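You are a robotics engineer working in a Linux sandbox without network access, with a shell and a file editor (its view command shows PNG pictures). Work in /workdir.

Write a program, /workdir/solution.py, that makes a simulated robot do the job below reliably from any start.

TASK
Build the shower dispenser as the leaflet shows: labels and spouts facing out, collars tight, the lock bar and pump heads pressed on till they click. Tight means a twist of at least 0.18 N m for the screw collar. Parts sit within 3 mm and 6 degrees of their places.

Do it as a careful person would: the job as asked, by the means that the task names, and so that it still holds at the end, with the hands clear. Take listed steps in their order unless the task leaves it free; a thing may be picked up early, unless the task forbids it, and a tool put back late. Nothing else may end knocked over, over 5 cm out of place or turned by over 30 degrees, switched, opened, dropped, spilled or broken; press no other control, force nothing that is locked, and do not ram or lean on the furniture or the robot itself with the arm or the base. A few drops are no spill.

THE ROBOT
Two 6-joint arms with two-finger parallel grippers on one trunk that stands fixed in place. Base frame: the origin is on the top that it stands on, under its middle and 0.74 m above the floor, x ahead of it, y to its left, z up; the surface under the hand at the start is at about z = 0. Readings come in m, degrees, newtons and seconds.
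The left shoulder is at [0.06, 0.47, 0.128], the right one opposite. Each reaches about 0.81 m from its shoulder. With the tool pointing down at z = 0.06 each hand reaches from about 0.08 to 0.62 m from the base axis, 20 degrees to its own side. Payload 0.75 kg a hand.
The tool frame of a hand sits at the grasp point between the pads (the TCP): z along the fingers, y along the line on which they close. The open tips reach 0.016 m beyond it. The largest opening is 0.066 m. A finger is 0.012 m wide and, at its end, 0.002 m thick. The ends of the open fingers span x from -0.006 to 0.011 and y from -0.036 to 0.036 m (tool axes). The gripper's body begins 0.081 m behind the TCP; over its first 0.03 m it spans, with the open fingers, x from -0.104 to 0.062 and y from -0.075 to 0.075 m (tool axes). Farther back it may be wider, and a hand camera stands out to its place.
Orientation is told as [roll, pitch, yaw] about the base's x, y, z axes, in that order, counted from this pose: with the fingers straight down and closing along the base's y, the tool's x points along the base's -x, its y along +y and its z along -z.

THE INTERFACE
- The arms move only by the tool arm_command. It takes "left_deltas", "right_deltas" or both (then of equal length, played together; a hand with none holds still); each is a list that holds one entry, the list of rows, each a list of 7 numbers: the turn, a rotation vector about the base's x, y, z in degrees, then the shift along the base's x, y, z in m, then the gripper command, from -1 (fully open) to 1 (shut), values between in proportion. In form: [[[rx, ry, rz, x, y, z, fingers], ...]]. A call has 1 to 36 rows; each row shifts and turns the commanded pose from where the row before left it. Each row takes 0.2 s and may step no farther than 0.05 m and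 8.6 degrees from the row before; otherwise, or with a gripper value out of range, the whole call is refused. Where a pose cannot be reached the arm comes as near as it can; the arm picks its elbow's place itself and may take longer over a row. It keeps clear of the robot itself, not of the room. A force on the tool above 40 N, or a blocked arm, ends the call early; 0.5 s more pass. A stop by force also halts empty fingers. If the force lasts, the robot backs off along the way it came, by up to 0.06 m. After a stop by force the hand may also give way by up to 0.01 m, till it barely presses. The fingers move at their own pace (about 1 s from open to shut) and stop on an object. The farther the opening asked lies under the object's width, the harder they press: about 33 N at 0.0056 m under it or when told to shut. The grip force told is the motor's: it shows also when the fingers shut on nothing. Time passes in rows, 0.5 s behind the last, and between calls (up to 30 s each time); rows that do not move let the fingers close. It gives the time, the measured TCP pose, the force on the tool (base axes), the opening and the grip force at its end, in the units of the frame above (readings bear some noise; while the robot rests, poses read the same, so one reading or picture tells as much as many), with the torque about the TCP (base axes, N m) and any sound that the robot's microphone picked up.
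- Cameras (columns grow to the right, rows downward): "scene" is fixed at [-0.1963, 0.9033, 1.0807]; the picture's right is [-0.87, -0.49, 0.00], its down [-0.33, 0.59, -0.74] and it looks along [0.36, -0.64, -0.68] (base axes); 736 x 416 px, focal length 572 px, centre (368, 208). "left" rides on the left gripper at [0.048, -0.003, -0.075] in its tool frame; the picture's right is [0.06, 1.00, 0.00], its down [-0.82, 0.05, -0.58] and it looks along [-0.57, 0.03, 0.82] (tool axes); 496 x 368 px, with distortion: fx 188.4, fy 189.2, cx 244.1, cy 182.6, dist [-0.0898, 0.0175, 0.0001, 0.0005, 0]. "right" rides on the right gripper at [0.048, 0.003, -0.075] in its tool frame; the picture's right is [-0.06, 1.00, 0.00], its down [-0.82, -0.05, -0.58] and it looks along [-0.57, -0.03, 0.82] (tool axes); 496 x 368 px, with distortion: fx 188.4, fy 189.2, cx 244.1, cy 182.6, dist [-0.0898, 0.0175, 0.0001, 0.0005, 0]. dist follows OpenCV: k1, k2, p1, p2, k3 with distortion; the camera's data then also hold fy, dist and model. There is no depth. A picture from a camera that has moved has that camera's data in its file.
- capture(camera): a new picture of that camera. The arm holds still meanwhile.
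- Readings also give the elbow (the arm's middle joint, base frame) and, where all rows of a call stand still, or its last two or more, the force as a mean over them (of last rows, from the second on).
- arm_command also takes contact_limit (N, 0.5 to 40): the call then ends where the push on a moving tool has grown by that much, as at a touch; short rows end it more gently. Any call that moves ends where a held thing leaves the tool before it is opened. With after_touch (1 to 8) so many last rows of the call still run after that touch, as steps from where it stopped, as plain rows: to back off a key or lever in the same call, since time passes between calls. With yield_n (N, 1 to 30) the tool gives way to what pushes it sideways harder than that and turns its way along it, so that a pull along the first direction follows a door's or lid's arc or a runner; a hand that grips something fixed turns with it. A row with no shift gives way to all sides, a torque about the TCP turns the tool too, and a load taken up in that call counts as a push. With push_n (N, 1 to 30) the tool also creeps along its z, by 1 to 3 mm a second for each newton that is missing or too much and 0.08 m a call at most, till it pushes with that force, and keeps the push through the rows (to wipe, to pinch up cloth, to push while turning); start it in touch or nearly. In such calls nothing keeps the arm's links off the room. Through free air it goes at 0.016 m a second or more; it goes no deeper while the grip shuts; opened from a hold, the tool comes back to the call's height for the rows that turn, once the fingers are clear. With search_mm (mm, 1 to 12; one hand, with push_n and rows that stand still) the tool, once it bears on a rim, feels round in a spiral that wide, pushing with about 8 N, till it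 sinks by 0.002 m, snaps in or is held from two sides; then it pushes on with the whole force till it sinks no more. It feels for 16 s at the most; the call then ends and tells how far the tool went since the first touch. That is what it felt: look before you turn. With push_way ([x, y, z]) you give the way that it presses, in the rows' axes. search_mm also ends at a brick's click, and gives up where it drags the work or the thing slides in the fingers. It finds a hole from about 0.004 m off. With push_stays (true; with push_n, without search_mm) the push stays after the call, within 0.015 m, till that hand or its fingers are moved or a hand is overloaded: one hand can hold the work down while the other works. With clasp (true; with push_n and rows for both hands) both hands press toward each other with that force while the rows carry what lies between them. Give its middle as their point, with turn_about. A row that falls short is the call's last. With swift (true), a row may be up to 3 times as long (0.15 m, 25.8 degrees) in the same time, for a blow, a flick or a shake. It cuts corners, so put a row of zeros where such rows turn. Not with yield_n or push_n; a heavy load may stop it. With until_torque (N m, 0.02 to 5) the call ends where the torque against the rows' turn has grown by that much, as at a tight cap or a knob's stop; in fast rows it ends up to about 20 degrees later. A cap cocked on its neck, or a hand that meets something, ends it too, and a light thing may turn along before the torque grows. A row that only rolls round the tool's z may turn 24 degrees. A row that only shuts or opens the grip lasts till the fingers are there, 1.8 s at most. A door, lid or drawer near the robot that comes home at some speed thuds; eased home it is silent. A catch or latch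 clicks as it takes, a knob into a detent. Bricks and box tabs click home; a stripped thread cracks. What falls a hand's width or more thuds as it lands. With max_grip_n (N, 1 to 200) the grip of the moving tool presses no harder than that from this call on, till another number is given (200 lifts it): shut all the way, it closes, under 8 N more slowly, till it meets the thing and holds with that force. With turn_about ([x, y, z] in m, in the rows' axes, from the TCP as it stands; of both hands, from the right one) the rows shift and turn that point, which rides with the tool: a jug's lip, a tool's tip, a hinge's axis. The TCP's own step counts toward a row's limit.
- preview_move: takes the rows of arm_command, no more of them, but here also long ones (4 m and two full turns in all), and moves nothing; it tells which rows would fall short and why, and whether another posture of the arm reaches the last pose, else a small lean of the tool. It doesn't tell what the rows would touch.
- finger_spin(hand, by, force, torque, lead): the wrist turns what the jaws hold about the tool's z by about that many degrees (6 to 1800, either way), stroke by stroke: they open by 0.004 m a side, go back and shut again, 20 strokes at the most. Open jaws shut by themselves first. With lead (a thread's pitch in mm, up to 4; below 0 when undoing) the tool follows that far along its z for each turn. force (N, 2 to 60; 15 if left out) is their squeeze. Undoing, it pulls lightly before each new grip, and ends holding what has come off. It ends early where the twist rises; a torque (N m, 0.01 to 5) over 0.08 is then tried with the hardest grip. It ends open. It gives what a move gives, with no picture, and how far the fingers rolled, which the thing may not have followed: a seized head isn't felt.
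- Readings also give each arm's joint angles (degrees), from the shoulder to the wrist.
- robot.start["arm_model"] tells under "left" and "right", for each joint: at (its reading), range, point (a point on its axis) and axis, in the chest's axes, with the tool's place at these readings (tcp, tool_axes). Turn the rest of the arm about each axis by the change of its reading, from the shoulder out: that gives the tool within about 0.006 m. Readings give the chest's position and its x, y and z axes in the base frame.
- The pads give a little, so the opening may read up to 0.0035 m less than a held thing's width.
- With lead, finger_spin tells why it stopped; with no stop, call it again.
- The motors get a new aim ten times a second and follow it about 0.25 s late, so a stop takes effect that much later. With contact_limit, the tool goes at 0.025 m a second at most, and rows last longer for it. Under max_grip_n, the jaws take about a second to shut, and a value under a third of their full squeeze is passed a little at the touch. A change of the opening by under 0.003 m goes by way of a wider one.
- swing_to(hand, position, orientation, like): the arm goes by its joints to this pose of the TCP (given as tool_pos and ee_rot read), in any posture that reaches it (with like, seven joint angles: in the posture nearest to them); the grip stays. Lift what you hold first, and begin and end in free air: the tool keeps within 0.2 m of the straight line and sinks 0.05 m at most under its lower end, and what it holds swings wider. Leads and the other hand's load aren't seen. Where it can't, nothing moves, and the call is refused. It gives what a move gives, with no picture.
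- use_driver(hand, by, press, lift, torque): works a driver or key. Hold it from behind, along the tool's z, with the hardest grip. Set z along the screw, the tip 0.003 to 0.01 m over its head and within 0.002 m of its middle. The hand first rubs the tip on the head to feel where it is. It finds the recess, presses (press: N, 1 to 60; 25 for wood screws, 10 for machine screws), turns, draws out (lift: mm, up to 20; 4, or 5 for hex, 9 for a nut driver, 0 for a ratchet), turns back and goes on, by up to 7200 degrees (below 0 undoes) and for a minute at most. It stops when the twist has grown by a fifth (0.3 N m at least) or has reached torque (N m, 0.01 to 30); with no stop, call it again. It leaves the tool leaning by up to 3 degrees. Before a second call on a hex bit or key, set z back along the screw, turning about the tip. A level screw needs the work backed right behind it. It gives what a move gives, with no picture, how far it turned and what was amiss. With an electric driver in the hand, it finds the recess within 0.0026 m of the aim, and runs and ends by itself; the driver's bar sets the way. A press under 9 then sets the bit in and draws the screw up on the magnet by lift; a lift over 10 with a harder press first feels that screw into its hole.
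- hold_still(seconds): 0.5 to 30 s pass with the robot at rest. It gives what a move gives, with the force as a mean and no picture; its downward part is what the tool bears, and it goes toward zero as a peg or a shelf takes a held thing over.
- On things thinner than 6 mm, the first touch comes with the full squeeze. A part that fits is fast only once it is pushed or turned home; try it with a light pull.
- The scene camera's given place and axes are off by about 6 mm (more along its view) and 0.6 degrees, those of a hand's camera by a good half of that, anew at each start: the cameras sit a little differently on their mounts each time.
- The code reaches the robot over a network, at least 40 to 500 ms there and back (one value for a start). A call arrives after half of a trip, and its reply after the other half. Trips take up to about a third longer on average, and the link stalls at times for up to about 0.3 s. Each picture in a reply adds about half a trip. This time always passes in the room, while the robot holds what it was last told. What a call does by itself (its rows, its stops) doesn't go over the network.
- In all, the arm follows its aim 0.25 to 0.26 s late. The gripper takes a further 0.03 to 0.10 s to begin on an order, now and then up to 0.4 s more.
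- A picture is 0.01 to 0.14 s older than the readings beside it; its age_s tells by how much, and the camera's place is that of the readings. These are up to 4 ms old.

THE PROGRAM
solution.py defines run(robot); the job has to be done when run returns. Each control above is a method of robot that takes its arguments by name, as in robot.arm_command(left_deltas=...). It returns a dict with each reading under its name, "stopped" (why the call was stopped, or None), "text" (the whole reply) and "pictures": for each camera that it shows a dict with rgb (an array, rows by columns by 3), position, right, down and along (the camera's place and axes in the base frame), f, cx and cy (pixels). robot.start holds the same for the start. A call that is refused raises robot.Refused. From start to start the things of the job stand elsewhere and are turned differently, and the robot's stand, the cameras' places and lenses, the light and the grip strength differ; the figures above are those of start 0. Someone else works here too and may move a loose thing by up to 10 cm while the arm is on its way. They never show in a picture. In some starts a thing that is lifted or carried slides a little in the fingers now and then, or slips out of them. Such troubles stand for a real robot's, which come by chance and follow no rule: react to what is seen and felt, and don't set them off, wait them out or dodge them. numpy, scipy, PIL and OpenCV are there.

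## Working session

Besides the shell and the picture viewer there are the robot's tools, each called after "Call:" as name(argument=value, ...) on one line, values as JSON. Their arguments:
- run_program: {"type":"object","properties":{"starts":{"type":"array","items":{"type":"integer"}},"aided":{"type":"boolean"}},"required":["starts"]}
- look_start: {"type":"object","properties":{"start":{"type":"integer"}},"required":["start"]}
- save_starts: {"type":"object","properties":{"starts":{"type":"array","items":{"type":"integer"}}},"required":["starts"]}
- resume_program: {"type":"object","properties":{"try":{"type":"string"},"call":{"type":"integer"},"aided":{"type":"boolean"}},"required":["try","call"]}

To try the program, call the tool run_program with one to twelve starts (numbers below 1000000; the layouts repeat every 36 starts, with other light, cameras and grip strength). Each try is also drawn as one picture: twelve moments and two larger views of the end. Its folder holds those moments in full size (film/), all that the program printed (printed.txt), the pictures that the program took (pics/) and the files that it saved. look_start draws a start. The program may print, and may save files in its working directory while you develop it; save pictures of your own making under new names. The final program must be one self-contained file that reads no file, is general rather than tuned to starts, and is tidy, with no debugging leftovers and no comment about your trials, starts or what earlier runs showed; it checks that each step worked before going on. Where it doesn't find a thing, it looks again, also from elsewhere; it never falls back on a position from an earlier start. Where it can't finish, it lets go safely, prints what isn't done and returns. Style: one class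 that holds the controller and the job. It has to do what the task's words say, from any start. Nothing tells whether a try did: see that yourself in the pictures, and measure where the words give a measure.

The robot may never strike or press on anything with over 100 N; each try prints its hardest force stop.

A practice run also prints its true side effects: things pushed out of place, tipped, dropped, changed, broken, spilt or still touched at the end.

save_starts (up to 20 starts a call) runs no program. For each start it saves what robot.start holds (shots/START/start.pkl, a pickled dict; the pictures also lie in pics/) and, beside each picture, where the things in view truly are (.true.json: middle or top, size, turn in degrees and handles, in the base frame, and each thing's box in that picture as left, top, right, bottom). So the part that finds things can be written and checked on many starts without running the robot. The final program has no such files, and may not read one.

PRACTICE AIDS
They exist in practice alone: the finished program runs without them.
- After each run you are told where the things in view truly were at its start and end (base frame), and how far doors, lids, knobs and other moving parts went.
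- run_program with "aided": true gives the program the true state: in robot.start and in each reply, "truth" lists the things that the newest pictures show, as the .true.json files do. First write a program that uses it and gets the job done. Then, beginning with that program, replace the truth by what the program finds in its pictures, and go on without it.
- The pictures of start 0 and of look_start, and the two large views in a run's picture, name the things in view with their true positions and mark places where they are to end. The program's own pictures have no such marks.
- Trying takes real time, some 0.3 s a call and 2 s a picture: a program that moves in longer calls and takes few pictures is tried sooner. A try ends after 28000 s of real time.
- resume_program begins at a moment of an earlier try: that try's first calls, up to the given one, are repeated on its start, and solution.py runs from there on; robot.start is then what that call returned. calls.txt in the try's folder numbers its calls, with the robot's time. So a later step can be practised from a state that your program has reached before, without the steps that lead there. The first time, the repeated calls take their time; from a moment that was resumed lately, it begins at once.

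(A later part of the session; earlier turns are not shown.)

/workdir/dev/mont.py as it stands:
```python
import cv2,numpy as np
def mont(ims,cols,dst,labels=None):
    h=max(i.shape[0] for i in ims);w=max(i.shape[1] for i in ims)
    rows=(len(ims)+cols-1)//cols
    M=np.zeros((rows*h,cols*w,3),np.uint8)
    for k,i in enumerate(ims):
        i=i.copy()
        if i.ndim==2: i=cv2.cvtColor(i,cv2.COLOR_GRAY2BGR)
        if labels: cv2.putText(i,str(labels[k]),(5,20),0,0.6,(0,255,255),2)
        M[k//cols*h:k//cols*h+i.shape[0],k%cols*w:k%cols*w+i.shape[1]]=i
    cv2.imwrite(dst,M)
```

```bash
cd /workdir; cat src/a_geo.py src/b_shape.py
```

```text
"""Builds the shower dispenser: bottles, dip-tube pumps, collars, lock bar and pump heads.

Lengths are in metres and angles in radians. Poses are 4x4 matrices in the base frame.
"""
from functools import partial
from types import SimpleNamespace as Record

import cv2
import numpy as np
from scipy.sparse.csgraph import dijkstra
from scipy.spatial.transform import Rotation

DEG = np.pi / 180
UP = np.array([0.0, 0.0, 1.0])
SIDE = {"left": 1, "right": -1}


# ---------------------------------------------------------------- geometry

def unit(v):
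    v = np.asarray(v, float)
    return v / np.maximum(np.linalg.norm(v, axis=-1, keepdims=True), 1e-12)


def turn(axis, angle):
    """Rotation matrices about the x, y or z axis (0, 1, 2)."""
    angle = np.asarray(angle, float)
    i, j = (axis + 1) % 3, (axis + 2) % 3
    out = np.zeros(angle.shape + (3, 3))
    out[..., axis, axis] = 1
    out[..., i, i] = out[..., j, j] = np.cos(angle)
    out[..., j, i] = np.sin(angle)
    out[..., i, j] = -np.sin(angle)
    return out


def rotation(vector):
    return cv2.Rodrigues(np.asarray(vector, float))[0]


def rotvec(matrix):
    return Rotation.from_matrix(matrix).as_rotvec()


def frame(position=(0, 0, 0), axes=np.eye(3)):
    position, axes = np.asarray(position, float), np.asarray(axes, float)
    out = np.zeros(np.broadcast_shapes(position.shape[:-1], axes.shape[:-2]) + (4, 4))
    out[..., :3, :3], out[..., :3, 3], out[..., 3, 3] = axes, position, 1
    return out


def upright(position, yaw=0.0):
    return frame(position, turn(2, yaw))


def inverse(pose):
    axes = np.swapaxes(pose[..., :3, :3], -1, -2)
    return frame(-(axes @ pose[..., :3, 3:])[..., 0], axes)


def carry(pose, points):
    """Points given in the frame of a pose, in the frame that the pose is given in."""
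    return np.asarray(points, float) @ np.swapaxes(pose[..., :3, :3], -1, -2) + (
        pose[:3, 3] if pose.ndim == 2 else pose[..., None, :3, 3])


def nudged(pose, step):
    """A pose turned by step[:3] about its own origin and shifted by step[3:], in base axes."""
    return frame(pose[:3, 3] + step[3:], rotation(step[:3]) @ pose[:3, :3])


def step_between(start, end):
    return np.r_[rotvec(end[:3, :3] @ start[:3, :3].T), end[:3, 3] - start[:3, 3]]


def shifted(pose, shift):
    return frame(pose[..., :3, 3] + shift, pose[..., :3, :3])


def raised(pose, height):
    return shifted(pose, UP * height)


def yaw_of(pose):
    return np.arctan2(pose[1, 0], pose[0, 0])


def lean_of(pose):
    return np.arccos(np.clip(pose[2, 2], -1, 1))


def wrapped(angle, period=2 * np.pi):
    return (angle + period / 2) % period - period / 2


def apart(a, b):
    """Horizontal distance between two poses."""
    return float(np.linalg.norm(a[:2, 3] - b[:2, 3]))


# -------------------------------------------------------------- kinematics

SHOULDER = {hand: np.array([0.06, 0.47 * side, 0.128]) for hand, side in SIDE.items()}
UPPER_ARM, UPPER_BEND, FOREARM, HAND = 0.30594, 11.31 * DEG, 0.3, 0.2
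JOINT_LOW = np.array([-165, -95, 27, -165, 14, -168]) * DEG
JOINT_HIGH = np.array([165, 66, 170, 165, 121, 168]) * DEG
MIRROR = {hand: np.array([-side, 1, 1, -side, 1, -side]) for hand, side in SIDE.items()}
TOOL_DOWN = np.diag([-1.0, 1.0, -1.0])
WRIST_TO_TOOL = turn(1, 90 * DEG)
CAMERA_MOUNT = {
    "left": frame((0.0478, -0.0029, -0.076), rotation(np.array([-28.0, -26.47, 83.63]) * DEG)),
    "right": frame((0.048, 0.0027, -0.076), rotation(np.array([-26.83, -28.53, 90.22]) * DEG)),
}


def tool_at(position, yaw=0.0, lean=0.0):
    """Tool pose: fingers down, leant about their closing line (camera side down), then turned."""
    return frame(position, turn(2, yaw) @ turn(1, -np.asarray(lean)) @ TOOL_DOWN)


def arm_chain(hand, joints):
    """Elbow, wrist and tool pose for joint angles of shape (..., 6)."""
    heading, shoulder, elbow, twist, bend, roll = np.moveaxis(np.asarray(joints, float), -1, 0)
    base = turn(2, heading)
    elbow_at = SHOULDER[hand] + UPPER_ARM * (base @ turn(1, shoulder + UPPER_BEND))[..., 2]
    forearm = base @ turn(1, shoulder + elbow - 90 * DEG)
    wrist_at = elbow_at + FOREARM * forearm[..., 0]
    axes = forearm @ turn(0, twist) @ turn(1, bend) @ turn(0, roll) @ WRIST_TO_TOOL
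    return elbow_at, wrist_at, frame(wrist_at + HAND * axes[..., 2], axes)


def tool_pose(hand, joints):
    return arm_chain(hand, joints)[2]


def joints_for(hand, pose):
    """Joint angles for tool poses; poses beyond reach give a stretched, out-of-range elbow."""
    reach = pose[..., :3, 3] - HAND * pose[..., :3, 2] - SHOULDER[hand]
    heading = np.arctan2(reach[..., 1], reach[..., 0])
    span = np.linalg.norm(reach, axis=-1)
    at_shoulder = np.arccos(np.clip((UPPER_ARM ** 2 + span ** 2 - FOREARM ** 2) / (2 * UPPER_ARM * span), -1, 1))
    at_elbow = np.arccos(np.clip((UPPER_ARM ** 2 + FOREARM ** 2 - span ** 2) / (2 * UPPER_ARM * FOREARM), -1, 1))
    shoulder = np.arccos(reach[..., 2] / span) - at_shoulder - UPPER_BEND
    elbow = np.pi - at_elbow + UPPER_BEND
    forearm = turn(2, heading) @ turn(1, shoulder + elbow - 90 * DEG)
    wrist = np.swapaxes(forearm, -1, -2) @ pose[..., :3, :3] @ WRIST_TO_TOOL.T
    twist = np.arctan2(wrist[..., 1, 0], -wrist[..., 2, 0])
    bend = np.arccos(np.clip(wrist[..., 0, 0], -1, 1))
    roll = np.arctan2(wrist[..., 0, 1], wrist[..., 0, 2])
    return np.stack([heading, shoulder, elbow, twist, bend, roll], -1)


def joint_margin(joints):
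    return np.minimum(joints - JOINT_LOW, JOINT_HIGH - joints).min(-1)


def joint_slack(hand, joints):
    """By how much the joints' aim must lead them before they move down, and before they move up."""
    elbow, wrist, tool = arm_chain(hand, joints)
    load = 0.6 * wrist + 0.4 * tool[..., :3, 3]
    high = np.broadcast_to([0.17, -0.05, -0.05, 0.17, 0.27, 0.15], np.shape(joints))
    low = -np.array(high)
    low[..., 1] = -3.7 * np.linalg.norm((load - SHOULDER[hand])[..., :2], axis=-1)
    low[..., 2] = -0.25 - 2.7 * np.linalg.norm((load - elbow)[..., :2], axis=-1)
    return low * DEG, high * DEG


def spaced(hand, corners, shift, angle):
    """Joint angles along straight lines between corners, in steps that move the tool no more than this."""
    dense = np.vstack([np.linspace(a, b, 24, endpoint=False) for a, b in zip(corners, corners[1:])] + [corners[-1]])
    poses = tool_pose(hand, dense)
    turns = np.linalg.norm(rotvec(poses[1:, :3, :3] @ np.swapaxes(poses[:-1, :3, :3], 1, 2)), axis=1)
    shifts = np.linalg.norm(np.diff(poses[:, :3, 3], axis=0), axis=1)
    length = np.r_[0, np.cumsum(np.maximum(shifts / shift, turns / angle) + 1e-9)]
    marks = np.linspace(0, length[-1], int(np.ceil(length[-1])) + 1)
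    return np.stack([np.interp(marks, length, column) for column in dense.T], -1)


# ------------------------------------------------------------------ shapes
# An edge sample is: point, direction, outward normal, radius of the rod that it is the
# silhouette of, and contrast (1: lighter inside, -1: darker inside, 0: either).
# A solid is: centre, half sizes, and 1 for a cylinder about z or 0 for a box.

def samples(points, direction, outward, radius, contrast):
    count = len(points)
    return np.c_[points, np.broadcast_to(direction, (count, 3)), np.broadcast_to(outward, (count, 3)),
                 np.broadcast_to(radius, count), np.full(count, contrast)]


def between(a, b, count):
    a, b = np.asarray(a, float), np.asarray(b, float)
    return a + np.multiply.outer((np.arange(count) + 0.5) / count, b - a)


def circle(z, radius, count, x=0.0, y=0.0, arc=(0, 2 * np.pi)):
    angle = between(*arc, count)
    return np.c_[x + radius * np.cos(angle), y + radius * np.sin(angle), np.full(count, z)]


def lattice(xs, ys, zs):
    return np.stack(np.meshgrid(xs, ys, zs, indexing="ij"), -1).reshape(-1, 3).astype(float)


def line(a, b, count, outward=(0, 0, 0), contrast=0):
    return samples(between(a, b, count), unit(np.subtract(b, a)), outward, 0, contrast)


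def ring(z, radius, count, contrast=0, x=0.0, y=0.0, arc=(0, 2 * np.pi)):
    outward = circle(0, 1, count, arc=arc)
    return samples(circle(z, radius, count, x, y, arc), np.cross(UP, outward), outward, 0, contrast)


def rod(a, b, radius, count, contrast=0):
    return np.vstack([samples(between(a, b, count), unit(np.subtract(b, a)), (0, 0, 0), side * radius, contrast)
                      for side in (-1, 1)])


def torus(z, radius, thickness, count, arc):
    """The outline of a rounded rim."""
    return samples(circle(z, radius - thickness, count, arc=arc), np.cross(UP, circle(0, 1, count, arc=arc)), (0, 0, 0), thickness, 0)


def rectangle(x, y, z, along_x, along_y, contrast=0, shift=0.0):
    return np.vstack(
        [line((-x, shift + k * y, z), (x, shift + k * y, z), along_x, (0, k, 0), contrast) for k in (-1, 1)]
        + [line((k * x, shift - y, z), (k * x, shift + y, z), along_y, (k, 0, 0), contrast) for k in (-1, 1)])


def block(half_x, half_y, bottom, top, x=0.0, y=0.0):
    return [x, y, (bottom + top) / 2, half_x, half_y, (top - bottom) / 2, 0]


def cylinder(radius, bottom, top, x=0.0, y=0.0):
    return [x, y, (bottom + top) / 2, radius, radius, (top - bottom) / 2, 1]


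def shape(edges, solids, probes=(), core=None, period=0.0, yaws=1, cell=0.005, places=400):
    """probes: (points, colour, weight) that a search tests, at so many yaws, on a grid of this cell;
    core: probes that hold at any yaw, and pick so many places; period: the span of the yaws."""
    solids = np.array(solids, float).reshape(-1, 7)
    hulls = [solid[:3] + solid[3:6] * (np.r_[circle(-1, 1.08, 8), circle(1, 1.08, 8)] if solid[6]
                                       else lattice([-1, 1], [-1, 1], [-1, 1])) for solid in solids]
    return Record(edges=np.vstack([np.zeros((0, 11)), *edges]), solids=solids, hulls=hulls, probes=probes, core=core,
                  period=period, yaws=yaws, cell=cell, places=places)


BAY_PITCH, POST_Y, POST_TOP, PIN_TOP, CRADLE_FLOOR, CRADLE_RIM = 0.068, 0.12, 0.1335, 0.149, 0.007, 0.045


def cradle_shape():
    edges = [rectangle(0.0396, 0.1347, 0.007, 8, 24)]
    solids = [block(0.0396, 0.1347, 0, 0.007)]
    for k in (-1, 1):
        edges += [line((k * 0.0307, -0.1, CRADLE_RIM), (k * 0.0307, 0.1, CRADLE_RIM), 20, (k, 0, 0), 1),
                  line((k * 0.0272, -0.1, CRADLE_RIM), (k * 0.0272, 0.1, CRADLE_RIM), 20, (-k, 0, 0), 1),
                  line((-0.025, k * 0.0951, CRADLE_RIM), (0.025, k * 0.0951, CRADLE_RIM), 8, (0, -k, 0), 1),
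                  rectangle(0.025, 0.0069, CRADLE_RIM, 8, 0, 1, k * 0.034),
                  line((-0.0116, k * 0.1566, 0.0036), (0.0116, k * 0.1566, 0.0036), 4, (0, k, 0)),
                  rectangle(0.0116, 0.009, 0.0036, 0, 3, 0, k * 0.147),
                  rod((0, k * POST_Y, 0.05), (0, k * POST_Y, POST_TOP), 0.0069, 10),
                  ring(POST_TOP, 0.0069, 10, 1, y=k * POST_Y),
                  rod((0, k * POST_Y, 0.1355), (0, k * POST_Y, 0.146), 0.003, 3)]
        solids += [block(0.00175, 0.1026, 0, CRADLE_RIM, x=k * 0.02895),
                   block(0.0307, 0.00375, 0, CRADLE_RIM, y=k * 0.09885),
                   block(0.0307, 0.0069, 0, CRADLE_RIM, y=k * 0.034),
                   cylinder(0.0069, 0, POST_TOP, y=k * POST_Y), cylinder(0.003, POST_TOP, PIN_TOP, y=k * POST_Y)]
    probes = [(lattice([-0.03, 0, 0.03], np.linspace(-0.125, 0.125, 7), [0.007]), "plain", 1),
              (np.r_[lattice([-0.058, 0.058], np.linspace(-0.13, 0.13, 7), [0.007]),
                     lattice([-0.028, 0.028], [-0.15, 0.15], [0.007])], "table", 1)]
    return shape(edges, solids, probes, [(circle(0.007, 0.015, 3), "plain", 1)], np.pi, 45, 0.006, 1500)


BOTTLE_TOP, BOTTLE_HALF, NECK_RADIUS = 0.141, 0.0248, 0.0128
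RACK_TOP, RACK_PITCH, TUBE_END, PUMP_TOP = 0.136, 0.06, -0.125, 0.04
COLLAR_RADIUS, COLLAR_TOP, HEAD_TOP, BAR_THICKNESS, REST_TOP = 0.017, 0.0184, 0.022, 0.006, 0.014
THREAD_START, THREAD_LENGTH, THREAD_PITCH, HEAD_SEAT = -0.005, 0.006, 0.003, 0.027


def bottle_shape(colour):
    """Origin: the middle of its foot. The label is on its -x face."""
    inner = BOTTLE_HALF - 0.005
    edges = [rod((x, y, 0.01), (x, y, 0.118), 0.005, 10) for x in (-inner, inner) for y in (-inner, inner)]
    edges += [ring(BOTTLE_TOP, 0.0102, 16, -1), rod((0, 0, 0.127), (0, 0, 0.139), NECK_RADIUS, 2)]
    for k in (-1, 1):
        edges += [line((-inner, k * BOTTLE_HALF, z), (inner, k * BOTTLE_HALF, z), 5, (0, k, 0)) for z in (0.0027, 0.1217)]
        edges += [line((k * BOTTLE_HALF, -inner, z), (k * BOTTLE_HALF, inner, z), 5, (k, 0, 0)) for z in (0.0027, 0.1217)]
    solids = [block(BOTTLE_HALF, inner, 0.0027, 0.1217), block(inner, BOTTLE_HALF, 0.0027, 0.1217),
              block(0.0232, 0.0232, 0, 0.1235), cylinder(NECK_RADIUS, 0.12, BOTTLE_TOP - 0.001)]
    corners = [-0.02, 0.02]
    probes = [(lattice(corners, corners, [0.12]), colour, 2), (lattice(corners, corners, [0.02, 0.07]), colour, 1),
              (circle(0.135, 0.008, 3), colour, 0.5), (circle(0.125, 0.048, 8), "not " + colour, 1)]
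    return shape(edges, solids, probes, [(circle(0.12, 0.018, 5), colour, 2), (lattice([0], [0], [0.02, 0.07]), colour, 1)], np.pi / 2, 6)


def pump_shape(capped=False):
    """Origin: the underside of its flange. capped: as it looks under its tight collar."""
    edges = [rod((0, 0, 0.008), (0, 0, 0.02), 0.0069, 4), ring(0.021, 0.0068, 14),
             rod((0, 0, 0.025), (0, 0, 0.038), 0.0038, 3), ring(PUMP_TOP, 0.0027, 8)]
    solids = [cylinder(0.0067, 0, 0.0208), cylinder(0.0038, 0, PUMP_TOP - 0.0005), cylinder(0.0133, 0, 0.003),
              cylinder(0.0084, -0.026, 0), cylinder(0.0031, TUBE_END, 0)]
    if capped:
        edges += [ring(0.0065, 0.0073, 14, 1), ring(0.0065, 0.0172, 20)]
        solids += [cylinder(0.017, -0.011, 0.0065)]
    else:
        edges += [ring(0.003, 0.0133, 20), ring(0, 0.0133, 16, 1), rod((0, 0, -0.004), (0, 0, -0.024), 0.0084, 3, 1),
                  rod((0, 0, -0.04), (0, 0, -0.12), 0.0031, 8, 1), ring(TUBE_END, 0.0031, 8, 1)]
    probes = [(np.r_[circle(0.003, 0.009, 6), between((0, 0, 0.01), (0, 0, 0.04), 3)], "pale", 1),
              (circle(0.003, 0.02, 8), "not pale", 1)]
    return shape(edges, solids, probes, probes, cell=0.003, places=3000)


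def rack_shape():
    edges = [rectangle(0.02, 0.095, RACK_TOP, 4, 16)]
    edges += [line((x, y, 0.005), (x, y, 0.13), 6) for x in (-0.02, 0.02) for y in (-0.095, 0.095)]
    solids = [block(0.02, 0.095, RACK_TOP - 0.008, RACK_TOP)] + [block(0.02, 0.00475, 0, RACK_TOP, y=y) for y in (-0.09025, 0.09025)]
    probes = [(lattice([-0.014, 0.014], [-0.088, -0.03, 0.03, 0.088], [RACK_TOP]), "wood", 2),
              (lattice([-0.012, 0.012], [-0.09, 0.09], [0.02, 0.07]), "wood", 1),
              (lattice([-0.04, 0.04], [-0.06, 0, 0.06], [RACK_TOP]), "not wood", 1)]
    return shape(edges, solids, probes, [(circle(RACK_TOP, 0.018, 6), "wood", 1), (circle(RACK_TOP, 0.006, 3), "pale", 1)], np.pi, 45, 0.004, 400)


def collar_shape():
    edges = [ring(COLLAR_TOP, COLLAR_RADIUS, 30), ring(COLLAR_TOP, 0.0076, 14), ring(0.0011, COLLAR_RADIUS, 30, -1),
             rod((0, 0, 0.003), (0, 0, 0.016), COLLAR_RADIUS, 3, -1)]
    probes = [(circle(0.014, 0.0125, 8), "dark", 1), (circle(0.009, 0.028, 12), "not dark", 1)]
    return shape(edges, [cylinder(COLLAR_RADIUS, 0.0011, COLLAR_TOP)], probes, probes, cell=0.004, places=6000)


def head_shape():
    """Origin: the middle of its underside. The spout points along -x."""
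    edges = [torus(0.0193, 0.0126, 0.0016, 32, (-2.75, 2.75)), rod((0, 0, 0.002), (0, 0, 0.015), 0.0109, 3),
             ring(0.0003, 0.0109, 20), rod((-0.014, 0, 0.018), (-0.036, 0, 0.018), 0.0032, 9),
             line((-0.0371, -0.002, 0.0188), (-0.0371, 0.002, 0.0188), 2, (-1, 0, 0))]
    solids = [cylinder(0.0109, 0, 0.019), cylinder(0.012, 0.0183, 0.0203), cylinder(0.009, 0.019, HEAD_TOP),
              block(0.0135, 0.0024, 0.0156, 0.0204, x=-0.0235)]
    probes = [(np.r_[circle(0.018, 0.007, 6), [(0, 0, 0.006)]], "pale", 1),
              (between((-0.016, 0, 0.018), (-0.036, 0, 0.018), 4), "pale", 0.6),
              (np.r_[circle(0.012, 0.023, 8, arc=(-2.4, 2.4)), lattice([-0.03], [-0.012, 0.012], [0.018])], "table", 1)]
    return shape(edges, solids, probes, [(circle(0.018, 0.007, 4), "pale", 1), (circle(0.012, 0.023, 6), "table", 1)], 2 * np.pi, 24, 0.004, 800)


def bar_shape():
    """Origin: the middle of its underside."""
    edges = [rectangle(0.027, 0.132, z, 5, 20) for z in (0.0005, BAR_THICKNESS)]
    edges += [ring(z, 0.0195, 16, y=k * BAY_PITCH) for k in (-1, 0, 1) for z in (BAR_THICKNESS,)]
    edges += [ring(BAR_THICKNESS, 0.0038, 6, y=k * POST_Y) for k in (-1, 1)]
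    solids = [block(0.00375, 0.132, 0, BAR_THICKNESS, x=k * 0.02325) for k in (-1, 1)]
    solids += [block(0.027, half, 0, BAR_THICKNESS, y=k * y) for k in (-1, 1) for half, y in ((0.0145, 0.034), (0.0143, 0.1018))]
    probes = [(np.r_[lattice([-0.018, 0.018], [-0.122, -0.1, -0.034, 0.034, 0.1, 0.122], [0.005]),
                     lattice([-0.023, 0.023], [-0.068, 0, 0.068], [0.005])], "plain", 1),
              (np.r_[lattice([-0.04, 0.04], np.linspace(-0.12, 0.12, 5), [0.003]),
                     lattice([-0.015, 0.015], [-0.146, 0.146], [0.003])], "not plain", 0.8),
              (lattice([-0.008, 0.008], [-0.068, 0, 0.068], [0.005]), "not plain", 0.4)]
    return shape(edges, solids, probes, [(circle(0.005, 0.023, 8), "plain", 1), (circle(0.005, 0.008, 4), "not plain", 1)], np.pi, 60, 0.004, 500)


def rest_shape():
    """The low wooden trestle on the table."""
    edges = [rectangle(0.0055, 0.09, 0.01, 0, 10)] + [rectangle(0.035, 0.004, REST_TOP, 6, 1, 0, y) for y in (-0.098, 0.098)]
    solids = [block(0.0055, 0.1, 0, 0.01)] + [block(0.035, 0.004, 0, REST_TOP, y=y) for y in (-0.098, 0.098)]
    probes = [(lattice([0], np.linspace(-0.09, 0.09, 7), [0.008]), "wood", 1),
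              (lattice([-0.028, -0.015, 0.015, 0.028], [-0.098, 0.098], [0.01]), "wood", 1),
              (lattice([-0.022, 0.022], [-0.12, -0.07, 0, 0.07, 0.12], [0.008]), "not wood", 1)]
    return shape(edges, solids, probes, [(circle(0.008, 0, 1), "wood", 1)], np.pi, 45, 0.004, 300)


def leaflet_shape():
    """A tent card that faces along -x."""
    foot, top, half = np.array([-0.0964, 0, 0.005]), np.array([0.053, 0, 0.262]), np.array([0, 0.21, 0])
    edges = [line(foot - half, foot + half, 30, (-1, 0, 0), 1), line(top - half, top + half, 10, (1, 0, 1), 1)]
    edges += [line(foot + k * half, top + k * half, 20, (0, k, 0), 1) for k in (-1, 1)]
    solids = [block((0.096 - x) / 2, 0.21, 0, z, x=(0.096 + x) / 2)
              for (x, _, _), (_, _, z) in zip(between(foot, top, 8) - (0.004, 0, 0), between(foot, top, 8) + 0.012 * UP)]
    face = between(foot, top, 12)
    probes = [(shifted(frame(face[[0, 3, 7]])[:, None], between(-1.1 * half, 1.1 * half, 5))[..., :3, 3].reshape(-1, 3), "pale", 1),
              (lattice([-0.12], np.linspace(-0.2, 0.2, 7), [0]), "table", 1),
              (np.r_[face[:2] + 1.12 * half, face[:2] - 1.12 * half], "table", 0.7)]
    return shape(edges, solids, probes, [(circle(0.15, 0.03, 4), "pale", 1), (circle(0, 0.14, 4), "table", 0.5)], 75 * DEG, 15, 0.012, 2000)


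def finger_shape(opening):
    """The outlines of the two fingers as their camera sees them, in the tool frame."""
    edges = []
    for k in (-1, 1):
        at = np.array([0, k * opening / 2, 0]) + FINGER_OUTLINE * (1, k, 1)
        edges += [line(at[0], at[1], 14, (0, 0, 1), -1), line(at[2], at[3], 14, (0, -k, 0), -1)]
    return shape(edges, [])


FINGER_OUTLINE = np.array([(7.5, 1.0, 17.4), (16.2, 17.0, -23.2), (-0.8, -0.5, 15.4), (-16.8, 3.8, -31.6)]) / 1000
FINGER_PARTS = [np.array(corners) / 1000 for corners in (
    [(7.5, 0, 17.4), (-0.8, -0.5, 15.4), (7.5, 1.5, 17.4), (-0.8, 1.5, 15.4),
     (19, 4.8, -38), (19, 23, -38), (-23.7, 5.7, -52), (-23.7, 23, -52)],
    [(24, 5, -42), (24, 24, -42), (-23.7, 5.7, -52), (-23.7, 24, -52),
     (21, 6, -73), (21, 24, -73), (-18, 6, -73), (-18, 24, -73)])]


# ------------------------------------------------------------------ solids

def gather(things):
    """The solids of some things, with the poses that take base points into each one's frame."""
    poses = [thing.pose @ frame(thing.shape.solids[:, :3]) for thing in things]
    solids = np.vstack([np.zeros((0, 7))] + [thing.shape.solids for thing in things])
    return Record(into=inverse(np.concatenate([np.zeros((0, 4, 4))] + poses)),
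                  half=solids[:, None, 3:6], round=solids[:, None, 6] > 0)


def distance_to(solids, points):
    """Signed distance from each point to the nearest solid."""
    local = carry(solids.into, points)
    over = np.abs(local) - solids.half
    radial = np.hypot(local[..., 0], local[..., 1]) - solids.half[..., 0]
    over[..., 0] = np.where(solids.round, radial, over[..., 0])
    over[..., 1] = np.where(solids.round, -1, over[..., 1])
    outside = np.maximum(over, 0)
    gap = np.sqrt(np.einsum("snk,snk->sn", outside, outside))
    gap += np.minimum(np.maximum(np.maximum(over[..., 0], over[..., 1]), over[..., 2]), 0)
    return gap.min(0, initial=1.0)


def hidden_by(solids, eye, points, skin=0.0004):
    """Which points a solid hides from the eye."""
    start = carry(solids.into, eye[None])
    way = carry(solids.into, points) - start
    way[np.abs(way) < 1e-9] = 1e-9
    half = solids.half - skin
    a, b = (-half - start) / way, (half - start) / way
    enter, leave = np.minimum(a, b).max(-1), np.maximum(a, b).min(-1)
    square, mixed = (way[..., :2] ** 2).sum(-1), (way[..., :2] * start[..., :2]).sum(-1)
    root = np.sqrt(np.maximum(mixed ** 2 - square * ((start[..., :2] ** 2).sum(-1) - half[..., 0] ** 2), 0))
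    enter = np.where(solids.round, np.maximum(enter, (-mixed - root) / square), enter)
    leave = np.where(solids.round, np.minimum(leave, (-mixed + root) / square), leave)
    return ((enter < leave) & (enter < 1) & (leave > 0)).any(0)
```

```bash
cd /workdir; sed -n '/^156 /,$p' runs/027_start12/log.txt | head -0; grep -n "MOVE" runs/027_start12/log.txt; awk '$1>=118' runs/027_start12/log.txt | cut -c1-170 | head -90
```

```text
19:60 MOVE orange left 0.0 (0 0) (0 0)  t 107
33:95 MOVE white left 0.0 (0 22) (0 22)  t 182
50:137 MOVE green left 0.0 (0 23) (0 23)  t 252
120 lower (0.3 17.7) (1.3 -0.4) [-0.8  1.2  2. ]
121 held white m0.83/53 [-0. -0. -0.] [ 0. -0.  0.] T [0.301, 0.099, 0.103] y-90 t0 z0.033 33.7
125 lower (0.2 9.2) (2.6 2.7) [ 0.2  0.7 12.1]
125 feel white True 0 (2.6 1.7) [-2.5  0.5  1.7]
129 sight/confirm white m0.82/66 [0.2 0.3 0.9] [ 0.6 -0.6  0.5] T [0.301, 0.099, 0.079] y-90 t0 z0.008 7.5
129 look_at face
131 look_at face
134 look_at face
137 MOVE green left 0.0 (0 23) (0 23)  t 252
139 sight/reach_for green m0.83/65 [-0.1 -0.1 -0.2] [ 0.7 -0.2 -0.3] T [0.37, 0.111, 0.071] y-164 t0 z0.0 0.5
141 sight/reach_for green m0.83/64 [ 0.  -0.  -0.3] [-0.1 -0.2 -0.2] T [0.37, 0.111, 0.071] y-164 t0 z0.0 0.3
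145 lower (0.4 12.8) (0.1 -0.7) [ 0.5 -1.3  2.6]
146 shut 25.2 32.4
148 held green m0.80/50 [-0.   0.5 -0.1] [-1.2 -0.3 -0.2] T [0.371, 0.109, 0.102] y-164 t0 z0.032 31.7
152 held green m0.85/51 [ -3.  -12.9  -0.4] [28.8 -6.8  6.4] T [0.329, 0.024, 0.129] y-90 t1 z0.058 69.4
152 sight/approach cradle m0.81/152 [-0.   0.   0.1] [ 0.4 -0.5 -0.6]  -0.6
154 held green m0.80/49 [ 0.1 -0.1 -0. ] [0.1 0.1 0.4] T [0.283, 0.038, 0.118] y-90 t15 z0.042 53.1
160 lower (0.9 18.7) (0.3 18.7) [ 5.7 -6.6 21.1]
164 held green m0.76/50 [ 0.   0.1 -0.2] [-0.2  0.2  0.4] T [0.282, 0.04, 0.122] y-90 t17 z0.045 56.3
164 sight/approach cradle m0.79/111 [0.  0.  0.1] [ 0.2 -0.5  0.1]  0.1
166 held green m0.78/50 [0. 0. 0.] [-0.  -0.1  0.6] T [0.283, 0.039, 0.122] y-90 t16 z0.046 57.6
170 lower (0.8 19.0) (3.2 18.5) [ 6.4 -6.2 22.4]
174 held green m0.76/50 [-0.   0.  -0.3] [-0.1  0.2  0.2] T [0.28, 0.039, 0.127] y-91 t17 z0.05 61.4
174 sight/approach cradle m0.77/109 [0.  0.  0.1] [-0.1 -0.5 -0. ]  -0.0
176 held green m0.72/50 [-0.  -0.  -0.1] [0.  0.  0.3] T [0.282, 0.038, 0.121] y-90 t17 z0.044 56.4
183 lower (2.4 19.1) (3.1 18.8) [ 4.7 -1.6 21.9]
185 SETBACK the green does not go into its place 322.0
189 held green m0.69/51 [ 0.  -0.  -0.2] [-0.   0.1 -0.1] T [0.219, 0.013, 0.108] y-67 t18 z0.031 42.5
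192 lower (0.6 13.1) (0.4 12.6) [ 3.5 -3.7 13.3]
196 sight/confirm green m0.23/65 [-0.   0.1  8.7] [ 1.2 -2.3  0.2] T [0.156, 0.006, 0.071] y-69 t0 z0.0 0.2
196 look_at confirm
198 sight/confirm green m0.19/80 [-0.   0.   3.4] [-1.1 -0.7  0.1] T [0.156, 0.006, 0.071] y-69 t0 z0.0 0.1
201 look_at seek
203 add green [304.5  31.7  12.6] 1 1 m0.73/90 T [0.156, 0.006, 0.071] y-69 t0 z0.0
203 look_at face
206 look_at face
209 look_at face
212 look_at face
214 SETBACK the green bottle's label was not found 385.5
217 look_at face
219 look_at face
221 look_at face
223 look_at face
225 SETBACK the green bottle's label was not found 402.3
225 saved end t 402 cpu 79 MB 374
```

```bash
cd /workdir; cat dev/z.py; cat dev/sh.py; cat src/c_vis.py
```

```text
"python3 dev/z.py r s RUN n n ... : zoomed crops round the first fit"
from sh import *
r,s=int(sys.argv[1]),float(sys.argv[2]);ims=[];lab=[];k=0;bare=False
for a in sys.argv[3:]:
    if '_' in a: run=a;continue
    if a in 'ABC': k='ABC'.index(a);continue
    if a=='bare': bare=not bare;continue
    v=loadview(run,a);t=v.fits[min(k,len(v.fits)-1)];z={'pump':.025,'head':.01,'collar':.01,'bar':0}.get(t.kind,.12)
    u=np.clip(project(v,carry(t.pose,np.array([0,0,z]))),r,(496-r,368-r)).astype(int)
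    ims.append(draw(v,[] if bare else v.fits,s,(u[0]-r,u[1]-r,u[0]+r,u[1]+r),.7,others=v.fits+[x for x in v.things if not x.held and all(apart(x.pose,f.pose)>.01 or x.kind!=f.kind for f in v.fits)]));lab.append(a)
mont(ims,min(4,len(ims)),'/workdir/v/a.png',lab)
from lib import *
def loadview(run,n):
    v=pickle.load(open(glob.glob(f'/workdir/runs/{run}/v{int(n):04d}.view')[0] if not str(n).endswith('view') else n,'rb'));v.image=cv2.imdecode(v.png,1);v.mask=finger_mask(v)
    for t in v.fits+v.things: t.shape=SHAPES.get(t.kind,CRADLE)
    return v
if __name__=='__main__':
    box=(125,30,375,240);ims=[];lab=[];run=sys.argv[1];s=2
    for a in sys.argv[2:]:
        if a=='full': box=(0,0,496,300);s=1.25;continue
        if '_' in a: run=a;continue
        v=loadview(run,a);ims.append(draw(v,v.fits,s,box,.7,others=v.fits));lab.append(a)
    mont(ims,min(3,len(ims)),'/workdir/v/a.png',lab)


# ---------------------------------------------------------------- pictures

def project(view, points):
    local = (points - view.pose[:3, 3]) @ view.pose[:3, :3]
    depth = np.maximum(local[..., 2], 1e-3)
    x, y = local[..., 0] / depth, local[..., 1] / depth
    square = np.minimum(x * x + y * y, 6)
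    k1, k2, p1, p2 = view.dist[:4]
    gain = 1 + square * (k1 + k2 * square) + 2 * (p1 * y + p2 * x)
    return np.stack([(x * gain + p2 * square) * view.focal[0] + view.centre[0],
                     (y * gain + p1 * square) * view.focal[1] + view.centre[1]], -1)


def read_map(image, pixels):
    """Values of a one-channel map at pixels; its border row stands for all that lies outside."""
    rows, columns = image.shape
    return image[np.clip(pixels[..., 1] + 0.5, 0, rows - 1).astype(np.intp),
                 np.clip(pixels[..., 0] + 0.5, 0, columns - 1).astype(np.intp)]


def paint_hull(view, mask, corners):
    """Marks what a convex body covers in a picture."""
    local = (corners - view.pose[:3, 3]) @ view.pose[:3, :3]
    if (local[:, 2] < 0.003).all():
        return
    if (local[:, 2] < 0.003).any():
        local = between(np.repeat(local, len(local), 0), np.tile(local, (len(local), 1)), 12).reshape(-1, 3)
        local = local[local[:, 2] > 0.003]
    if len(local) < 3:
        return
    hull = cv2.convexHull((local[:, :2] / local[:, 2:]).astype(np.float32))[:, 0]
    rim = np.swapaxes(between(hull, np.roll(hull, -1, 0), 16), 0, 1).reshape(-1, 2)
    pixels = project(view, carry(view.pose, np.c_[rim, np.ones(len(rim))]))
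    cv2.fillPoly(mask, [np.clip(pixels, -5000, 5000).round().astype(np.int32)], 1)


def finger_mask(view):
    """Pixels that the fingers or the picture's border spoil."""
    mask = np.zeros(view.image.shape[:2], np.uint8)
    for side in (-1, 1):
        for corners in FINGER_PARTS:
            paint_hull(view, mask, carry(view.tool, corners * (1, side, 1) + (0, side * view.opening / 2, 0)))
    mask = cv2.dilate(mask, np.ones((5, 5)))
    mask[:3] = mask[-12:] = mask[:, :3] = mask[:, -3:] = 1
    return mask


def cover_mask(view, things):
    """Pixels that the fingers or some known things take up."""
    mask = np.zeros_like(view.mask)
    for thing in things:
        for corners in thing.shape.hulls:
            paint_hull(view, mask, carry(thing.pose, corners))
    return cv2.dilate(mask, np.ones((5, 5))) | view.mask


def log_colours(image):
    return np.log(cv2.GaussianBlur(image.astype(np.float32), (0, 0), 0.8) + 10)


def table_colour(image):
    """Log colour of the bluish table, from the part of a picture above the fingers."""
    colours = log_colours(image)[:135:2, 40:-40:2].reshape(-1, 3)
    warmth = colours[:, 0] - colours[:, 2]
    return np.median(colours[warmth < np.quantile(warmth, 0.5)], 0)


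def ramp(value, low, high):
    return np.clip((value - low) / (high - low), 0, 1)


def colour_maps(image, table):
    """How well each pixel (0 to 255) fits each colour of the job, judged against the table's, and its warmth."""
    red, green, blue = np.moveaxis(log_colours(image) - table.astype(np.float32), -1, 0)
    warmth, greenness = red - blue, green - (red + blue) / 2
    bluish = ramp(warmth, 0.19, 0.09)
    is_green = ramp(greenness, 0.1, 0.2) * ramp(warmth, 0.4, 0.3)
    plain = (1 - bluish) * ramp(warmth, 0.68, 0.55) * (1 - is_green)
    on_table = bluish * (1 - is_green)
    light = green - np.median(green[on_table > 0.5]) if (on_table > 0.5).any() else green
    dark = ramp(light, -0.3, -0.55)
    shine = ramp(light, 0.3, 0.5) * ramp(warmth, 0.68, 0.55) * (1 - is_green)
    maps = dict(table=on_table * (1 - shine), plain=np.maximum(plain, shine), green=is_green, dark=dark * (1 - is_green),
                pale=np.maximum(plain * ramp(light, -0.6, -0.3), shine),
                wood=ramp(warmth, 0.55, 0.68) * ramp(warmth, 1.45, 1.2), orange=ramp(warmth, 0.7, 1.1))
    return {"warmth": warmth.astype(np.float16), **{name: (255 * one).astype(np.uint8) for name, one in maps.items()}}


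def edge_points(edges, pose, eye):
    """Edge samples in the base frame as seen from the eye: points, directions, outward normals."""
    points, along, outward = carry(pose, edges[:, :3]), edges[:, 3:6] @ pose[:3, :3].T, edges[:, 6:9] @ pose[:3, :3].T
    radius = edges[:, 9:10]
    sight = eye - points
    sight -= along * (sight * along).sum(1, keepdims=True)
    span = np.linalg.norm(sight, axis=1, keepdims=True) + 1e-9
    sideways = np.cross(along, sight / span) * np.sign(radius)
    sine = np.minimum(np.abs(radius) / span, 0.99)
    points = points + np.abs(radius) * (sideways * np.sqrt(1 - sine ** 2) + sight / span * sine)
    return points, along, np.where(radius != 0, sideways, outward)


def trace_edges(view, points, along, outward, contrast, reach):
    """Looks across each edge for the picture's own edge: its offset in pixels, normal and weight."""
    pixels = project(view, points)
    tangent = unit(project(view, points + along * 1e-4) - pixels)
    normal = tangent[:, ::-1] * (-1, 1)
    normal *= np.where(((project(view, points + outward * 1e-4) - pixels) * normal).sum(1) < 0, -1, 1)[:, None]
    steps = np.arange(-2 * int(reach + 2), 2 * int(reach + 2) + 1) * 0.5
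    grid = (pixels[:, None, None] + steps[:, None, None] * normal[:, None, None]
            + np.array([-1.0, 0, 1])[:, None] * tangent[:, None, None]).reshape(len(pixels), -1, 2)
    profile = cv2.remap(view.image.astype(np.float32), grid.astype(np.float32), None, cv2.INTER_CUBIC,
                        borderMode=cv2.BORDER_REPLICATE)
    profile = profile.reshape(len(pixels), len(steps), 3, 3).mean(2)
    slope = (profile[:, 3:] + profile[:, 2:-1] - profile[:, 1:-2] - profile[:, :-3]) / 2
    steps = steps[1:-2] + 0.25
    grey = slope.mean(2)
    strength = np.hypot(np.where(contrast[:, None] == 0, grey, np.maximum(-contrast[:, None] * grey, 0)),
                        2 * np.linalg.norm(slope - grey[..., None], axis=2))
    peak = (strength[:, 1:-1] >= strength[:, :-2]) & (strength[:, 1:-1] > strength[:, 2:])
    merit = peak * np.sqrt(strength[:, 1:-1]) * np.exp(-0.5 * (steps[1:-1] / (0.6 * reach)) ** 2)
    row, best = np.arange(len(pixels)), merit.argmax(1) + 1
    before, at, after = strength[row, best - 1], strength[row, best], strength[row, best + 1]
    offset = steps[best] + 0.25 * (before - after) / np.minimum(before - 2 * at + after, -1e-6)
    weight = ramp(at, 2, 10) * (np.abs(offset) < reach) * (merit.max(1) > 0)
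    return np.clip(offset, -reach, reach), normal, weight


def fit_pose(thing, views, slack, others=(), reaches=(5, 3.5, 2.5, 2, 1.5), prior=None, masked=True):
    """Fits a thing's edges to pictures, within slack (three turns, three shifts) of a prior pose.

    Gives the pose, its covariance, the number of edge samples in view and the share that fit.
    """
    edges, pose = thing.shape.edges, thing.pose
    prior = pose if prior is None else prior
    stiffness = np.diag(1 / np.asarray(slack, float) ** 2) if np.ndim(slack) == 1 else np.linalg.inv(slack)
    blockers = gather(others)
    in_view = []
    for view in views:
        points = edge_points(edges, pose, view.pose[:3, 3])[0]
        pixels = project(view, points)
        free = read_map(view.mask, pixels) == 0 if masked else (pixels[:, 1] > 4) & (pixels[:, 1] < len(view.mask) - 4)
        if free.any():
            free[free] = ~hidden_by(blockers, view.pose[:3, 3], points[free])
        in_view.append(np.flatnonzero(free))
    seen = matched = 0
    information = stiffness
    for reach in reaches:
        information, pull = stiffness.copy(), stiffness @ step_between(pose, prior)
        own = gather([Record(shape=thing.shape, pose=pose)])
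        seen = matched = 0
        for view, chosen in zip(views, in_view):
            if len(chosen) < 4:
                continue
            points, along, outward = edge_points(edges[chosen], pose, view.pose[:3, 3])
            keep = ~hidden_by(own, view.pose[:3, 3], points)
            if not keep.any():
                continue
            points = points[keep]
            offset, normal, weight = trace_edges(view, points, along[keep], outward[keep], edges[chosen[keep], 10], reach)
            pixels = project(view, points)
            gain = ((project(view, points + 1e-5 * np.eye(3)[:, None]) - pixels) * normal).sum(-1).T / 1e-5
            slope = np.c_[np.cross(points - pose[:3, 3], gain), gain]
            trust = weight / (1 + (offset / (0.3 * reach)) ** 2)
            information += slope.T @ (slope * trust[:, None])
            pull += slope.T @ (trust * offset)
            seen += len(points)
            matched += (np.minimum(3 * weight, 1) * (np.abs(offset) < 0.8)).sum()
        pose = nudged(pose, np.linalg.solve(information, pull))
    return Record(pose=pose, spread=np.linalg.inv(information), seen=seen, match=matched / max(seen, 1))


def colour_score(views, masks, probes, poses):
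    """For each pose, how well the pictures' colours agree with a shape's probes (-1 to 1)."""
    total, weights = np.zeros(len(poses)), np.full(len(poses), 0.3)
    for view, mask in zip(views, masks):
        middle = project(view, poses[:, :3, 3])
        near = np.flatnonzero((np.abs(middle - view.centre) < view.centre + 60).all(1))
        agree, count = np.zeros(len(near)), np.zeros(len(near))
        for points, colour, weight in probes:
            pixels = project(view, carry(poses[near], points))
            free = 1 - read_map(mask, pixels)
            value = read_map(view.colours[colour.removeprefix("not ")], pixels)
            agree += weight * (free * (value / 127.5 - 1)).mean(1) * (-1 if colour.startswith("not ") else 1)
            count += weight * free.mean(1)
        whole = sum(weight for _, _, weight in probes)
        weight = (count / whole) ** 2 * np.minimum(0.3 / np.linalg.norm(poses[near, :3, 3] - view.pose[:3, 3], axis=1), 1.5) ** 2
        total[near] += weight * agree / np.maximum(count, 1e-6)
        weights[near] += weight
    return total / weights


def search(model, views, masks, area, count, height=0.0):
    """The best-looking poses for a shape within area (x from, x to, y from, y to), with their scores."""
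    cells = lattice(np.arange(area[0], area[1], model.cell), np.arange(area[2], area[3], model.cell), [height])
    for probes, most in (([(points[:1], *rest) for points, *rest in model.core], 6000), (model.core, model.places)):
        merit = colour_score(views, masks, probes, frame(cells))
        cells = cells[np.argsort(-merit)[:min(most, (merit > -0.1).sum())]]
    poses = upright(cells[:, None], between(-model.period / 2, model.period / 2, model.yaws)).reshape(-1, 4, 4)
    scores = colour_score(views, masks, model.probes, poses)
    best = []
    while len(best) < count and scores.max(initial=0) > 0.1:
        best.append(Record(pose=poses[scores.argmax()], score=scores.max()))
        scores[np.linalg.norm(poses[:, :2, 3] - best[-1].pose[:2, 3], axis=1) < 0.02] = 0
    return best
```

```bash
cd /workdir/dev; python3 z.py 120 2 027_start12 148 152 bare 148 152; cat lib.py | head -60
```

```text
import os;os.environ["OMP_NUM_THREADS"]=os.environ["OPENBLAS_NUM_THREADS"]="1"
import sys,pickle,glob,time,json
sys.path.insert(0,'/workdir/dev')
open('/workdir/v/all.py','w').write(SRC:=''.join(open(f).read() for f in sorted(glob.glob('/workdir/src/[a-z]_*.py'))));exec(compile(SRC,'/workdir/v/all.py','exec'),globals())
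from mont import mont
np.set_printoptions(suppress=True,linewidth=220,precision=2)
def mkview(pic,hand,opening,table=None):
    u,_,v=np.linalg.svd(np.c_[pic['right'],pic['down'],pic['along']]);C=frame(pic['position'],u@v)
    w=Record(hand=hand,image=pic['rgb'],pose=C,tool=C@inverse(CAMERA_MOUNT[hand]),opening=opening,dist=np.array(pic['dist']),focal=np.array([pic['f'],pic['fy']]),centre=np.array([pic['cx'],pic['cy']]))
    w.joints=joints_for(hand,w.tool);w.mask=finger_mask(w)
    if table is not None: w.colours=colour_maps(w.image,table)
    return w
def draw(v,things,s=2,box=None,gamma=.8,mask=False,others=None):
    x0,y0,x1,y1=box or (0,0,496,368)
    im=(255*(v.image[...,::-1]/255.)**gamma)
    if mask: im[v.mask>0]=im[v.mask>0]*.7+(0,60,0)
    im=cv2.resize(im[y0:y1,x0:x1].astype(np.uint8),None,fx=s,fy=s,interpolation=cv2.INTER_CUBIC)
    S=gather(things if others is None else others)
    for t in things:
        P=edge_points(t.shape.edges,t.pose,v.pose[:3,3])[0];P=P[~hidden_by(S,v.pose[:3,3],P)]
        for u in project(v,P):
            if abs(u).max()<2000: cv2.circle(im,tuple((((u-(x0,y0)+.5)*s-.5)*16).astype(int)),14,(0,0,255),-1,16,4)
    return im
def state(path):
    B=DispenserBuilder.__new__(DispenserBuilder);n,d=pickle.load(open(path,'rb'));vars(B).update(d);B.log=lambda *a:None
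    for v in B.views: v.colours=colour_maps(v.image,B.arms[v.hand].table)
    for t in B.things: t.shape=SHAPES.get(t.kind,CRADLE)
    return B
```

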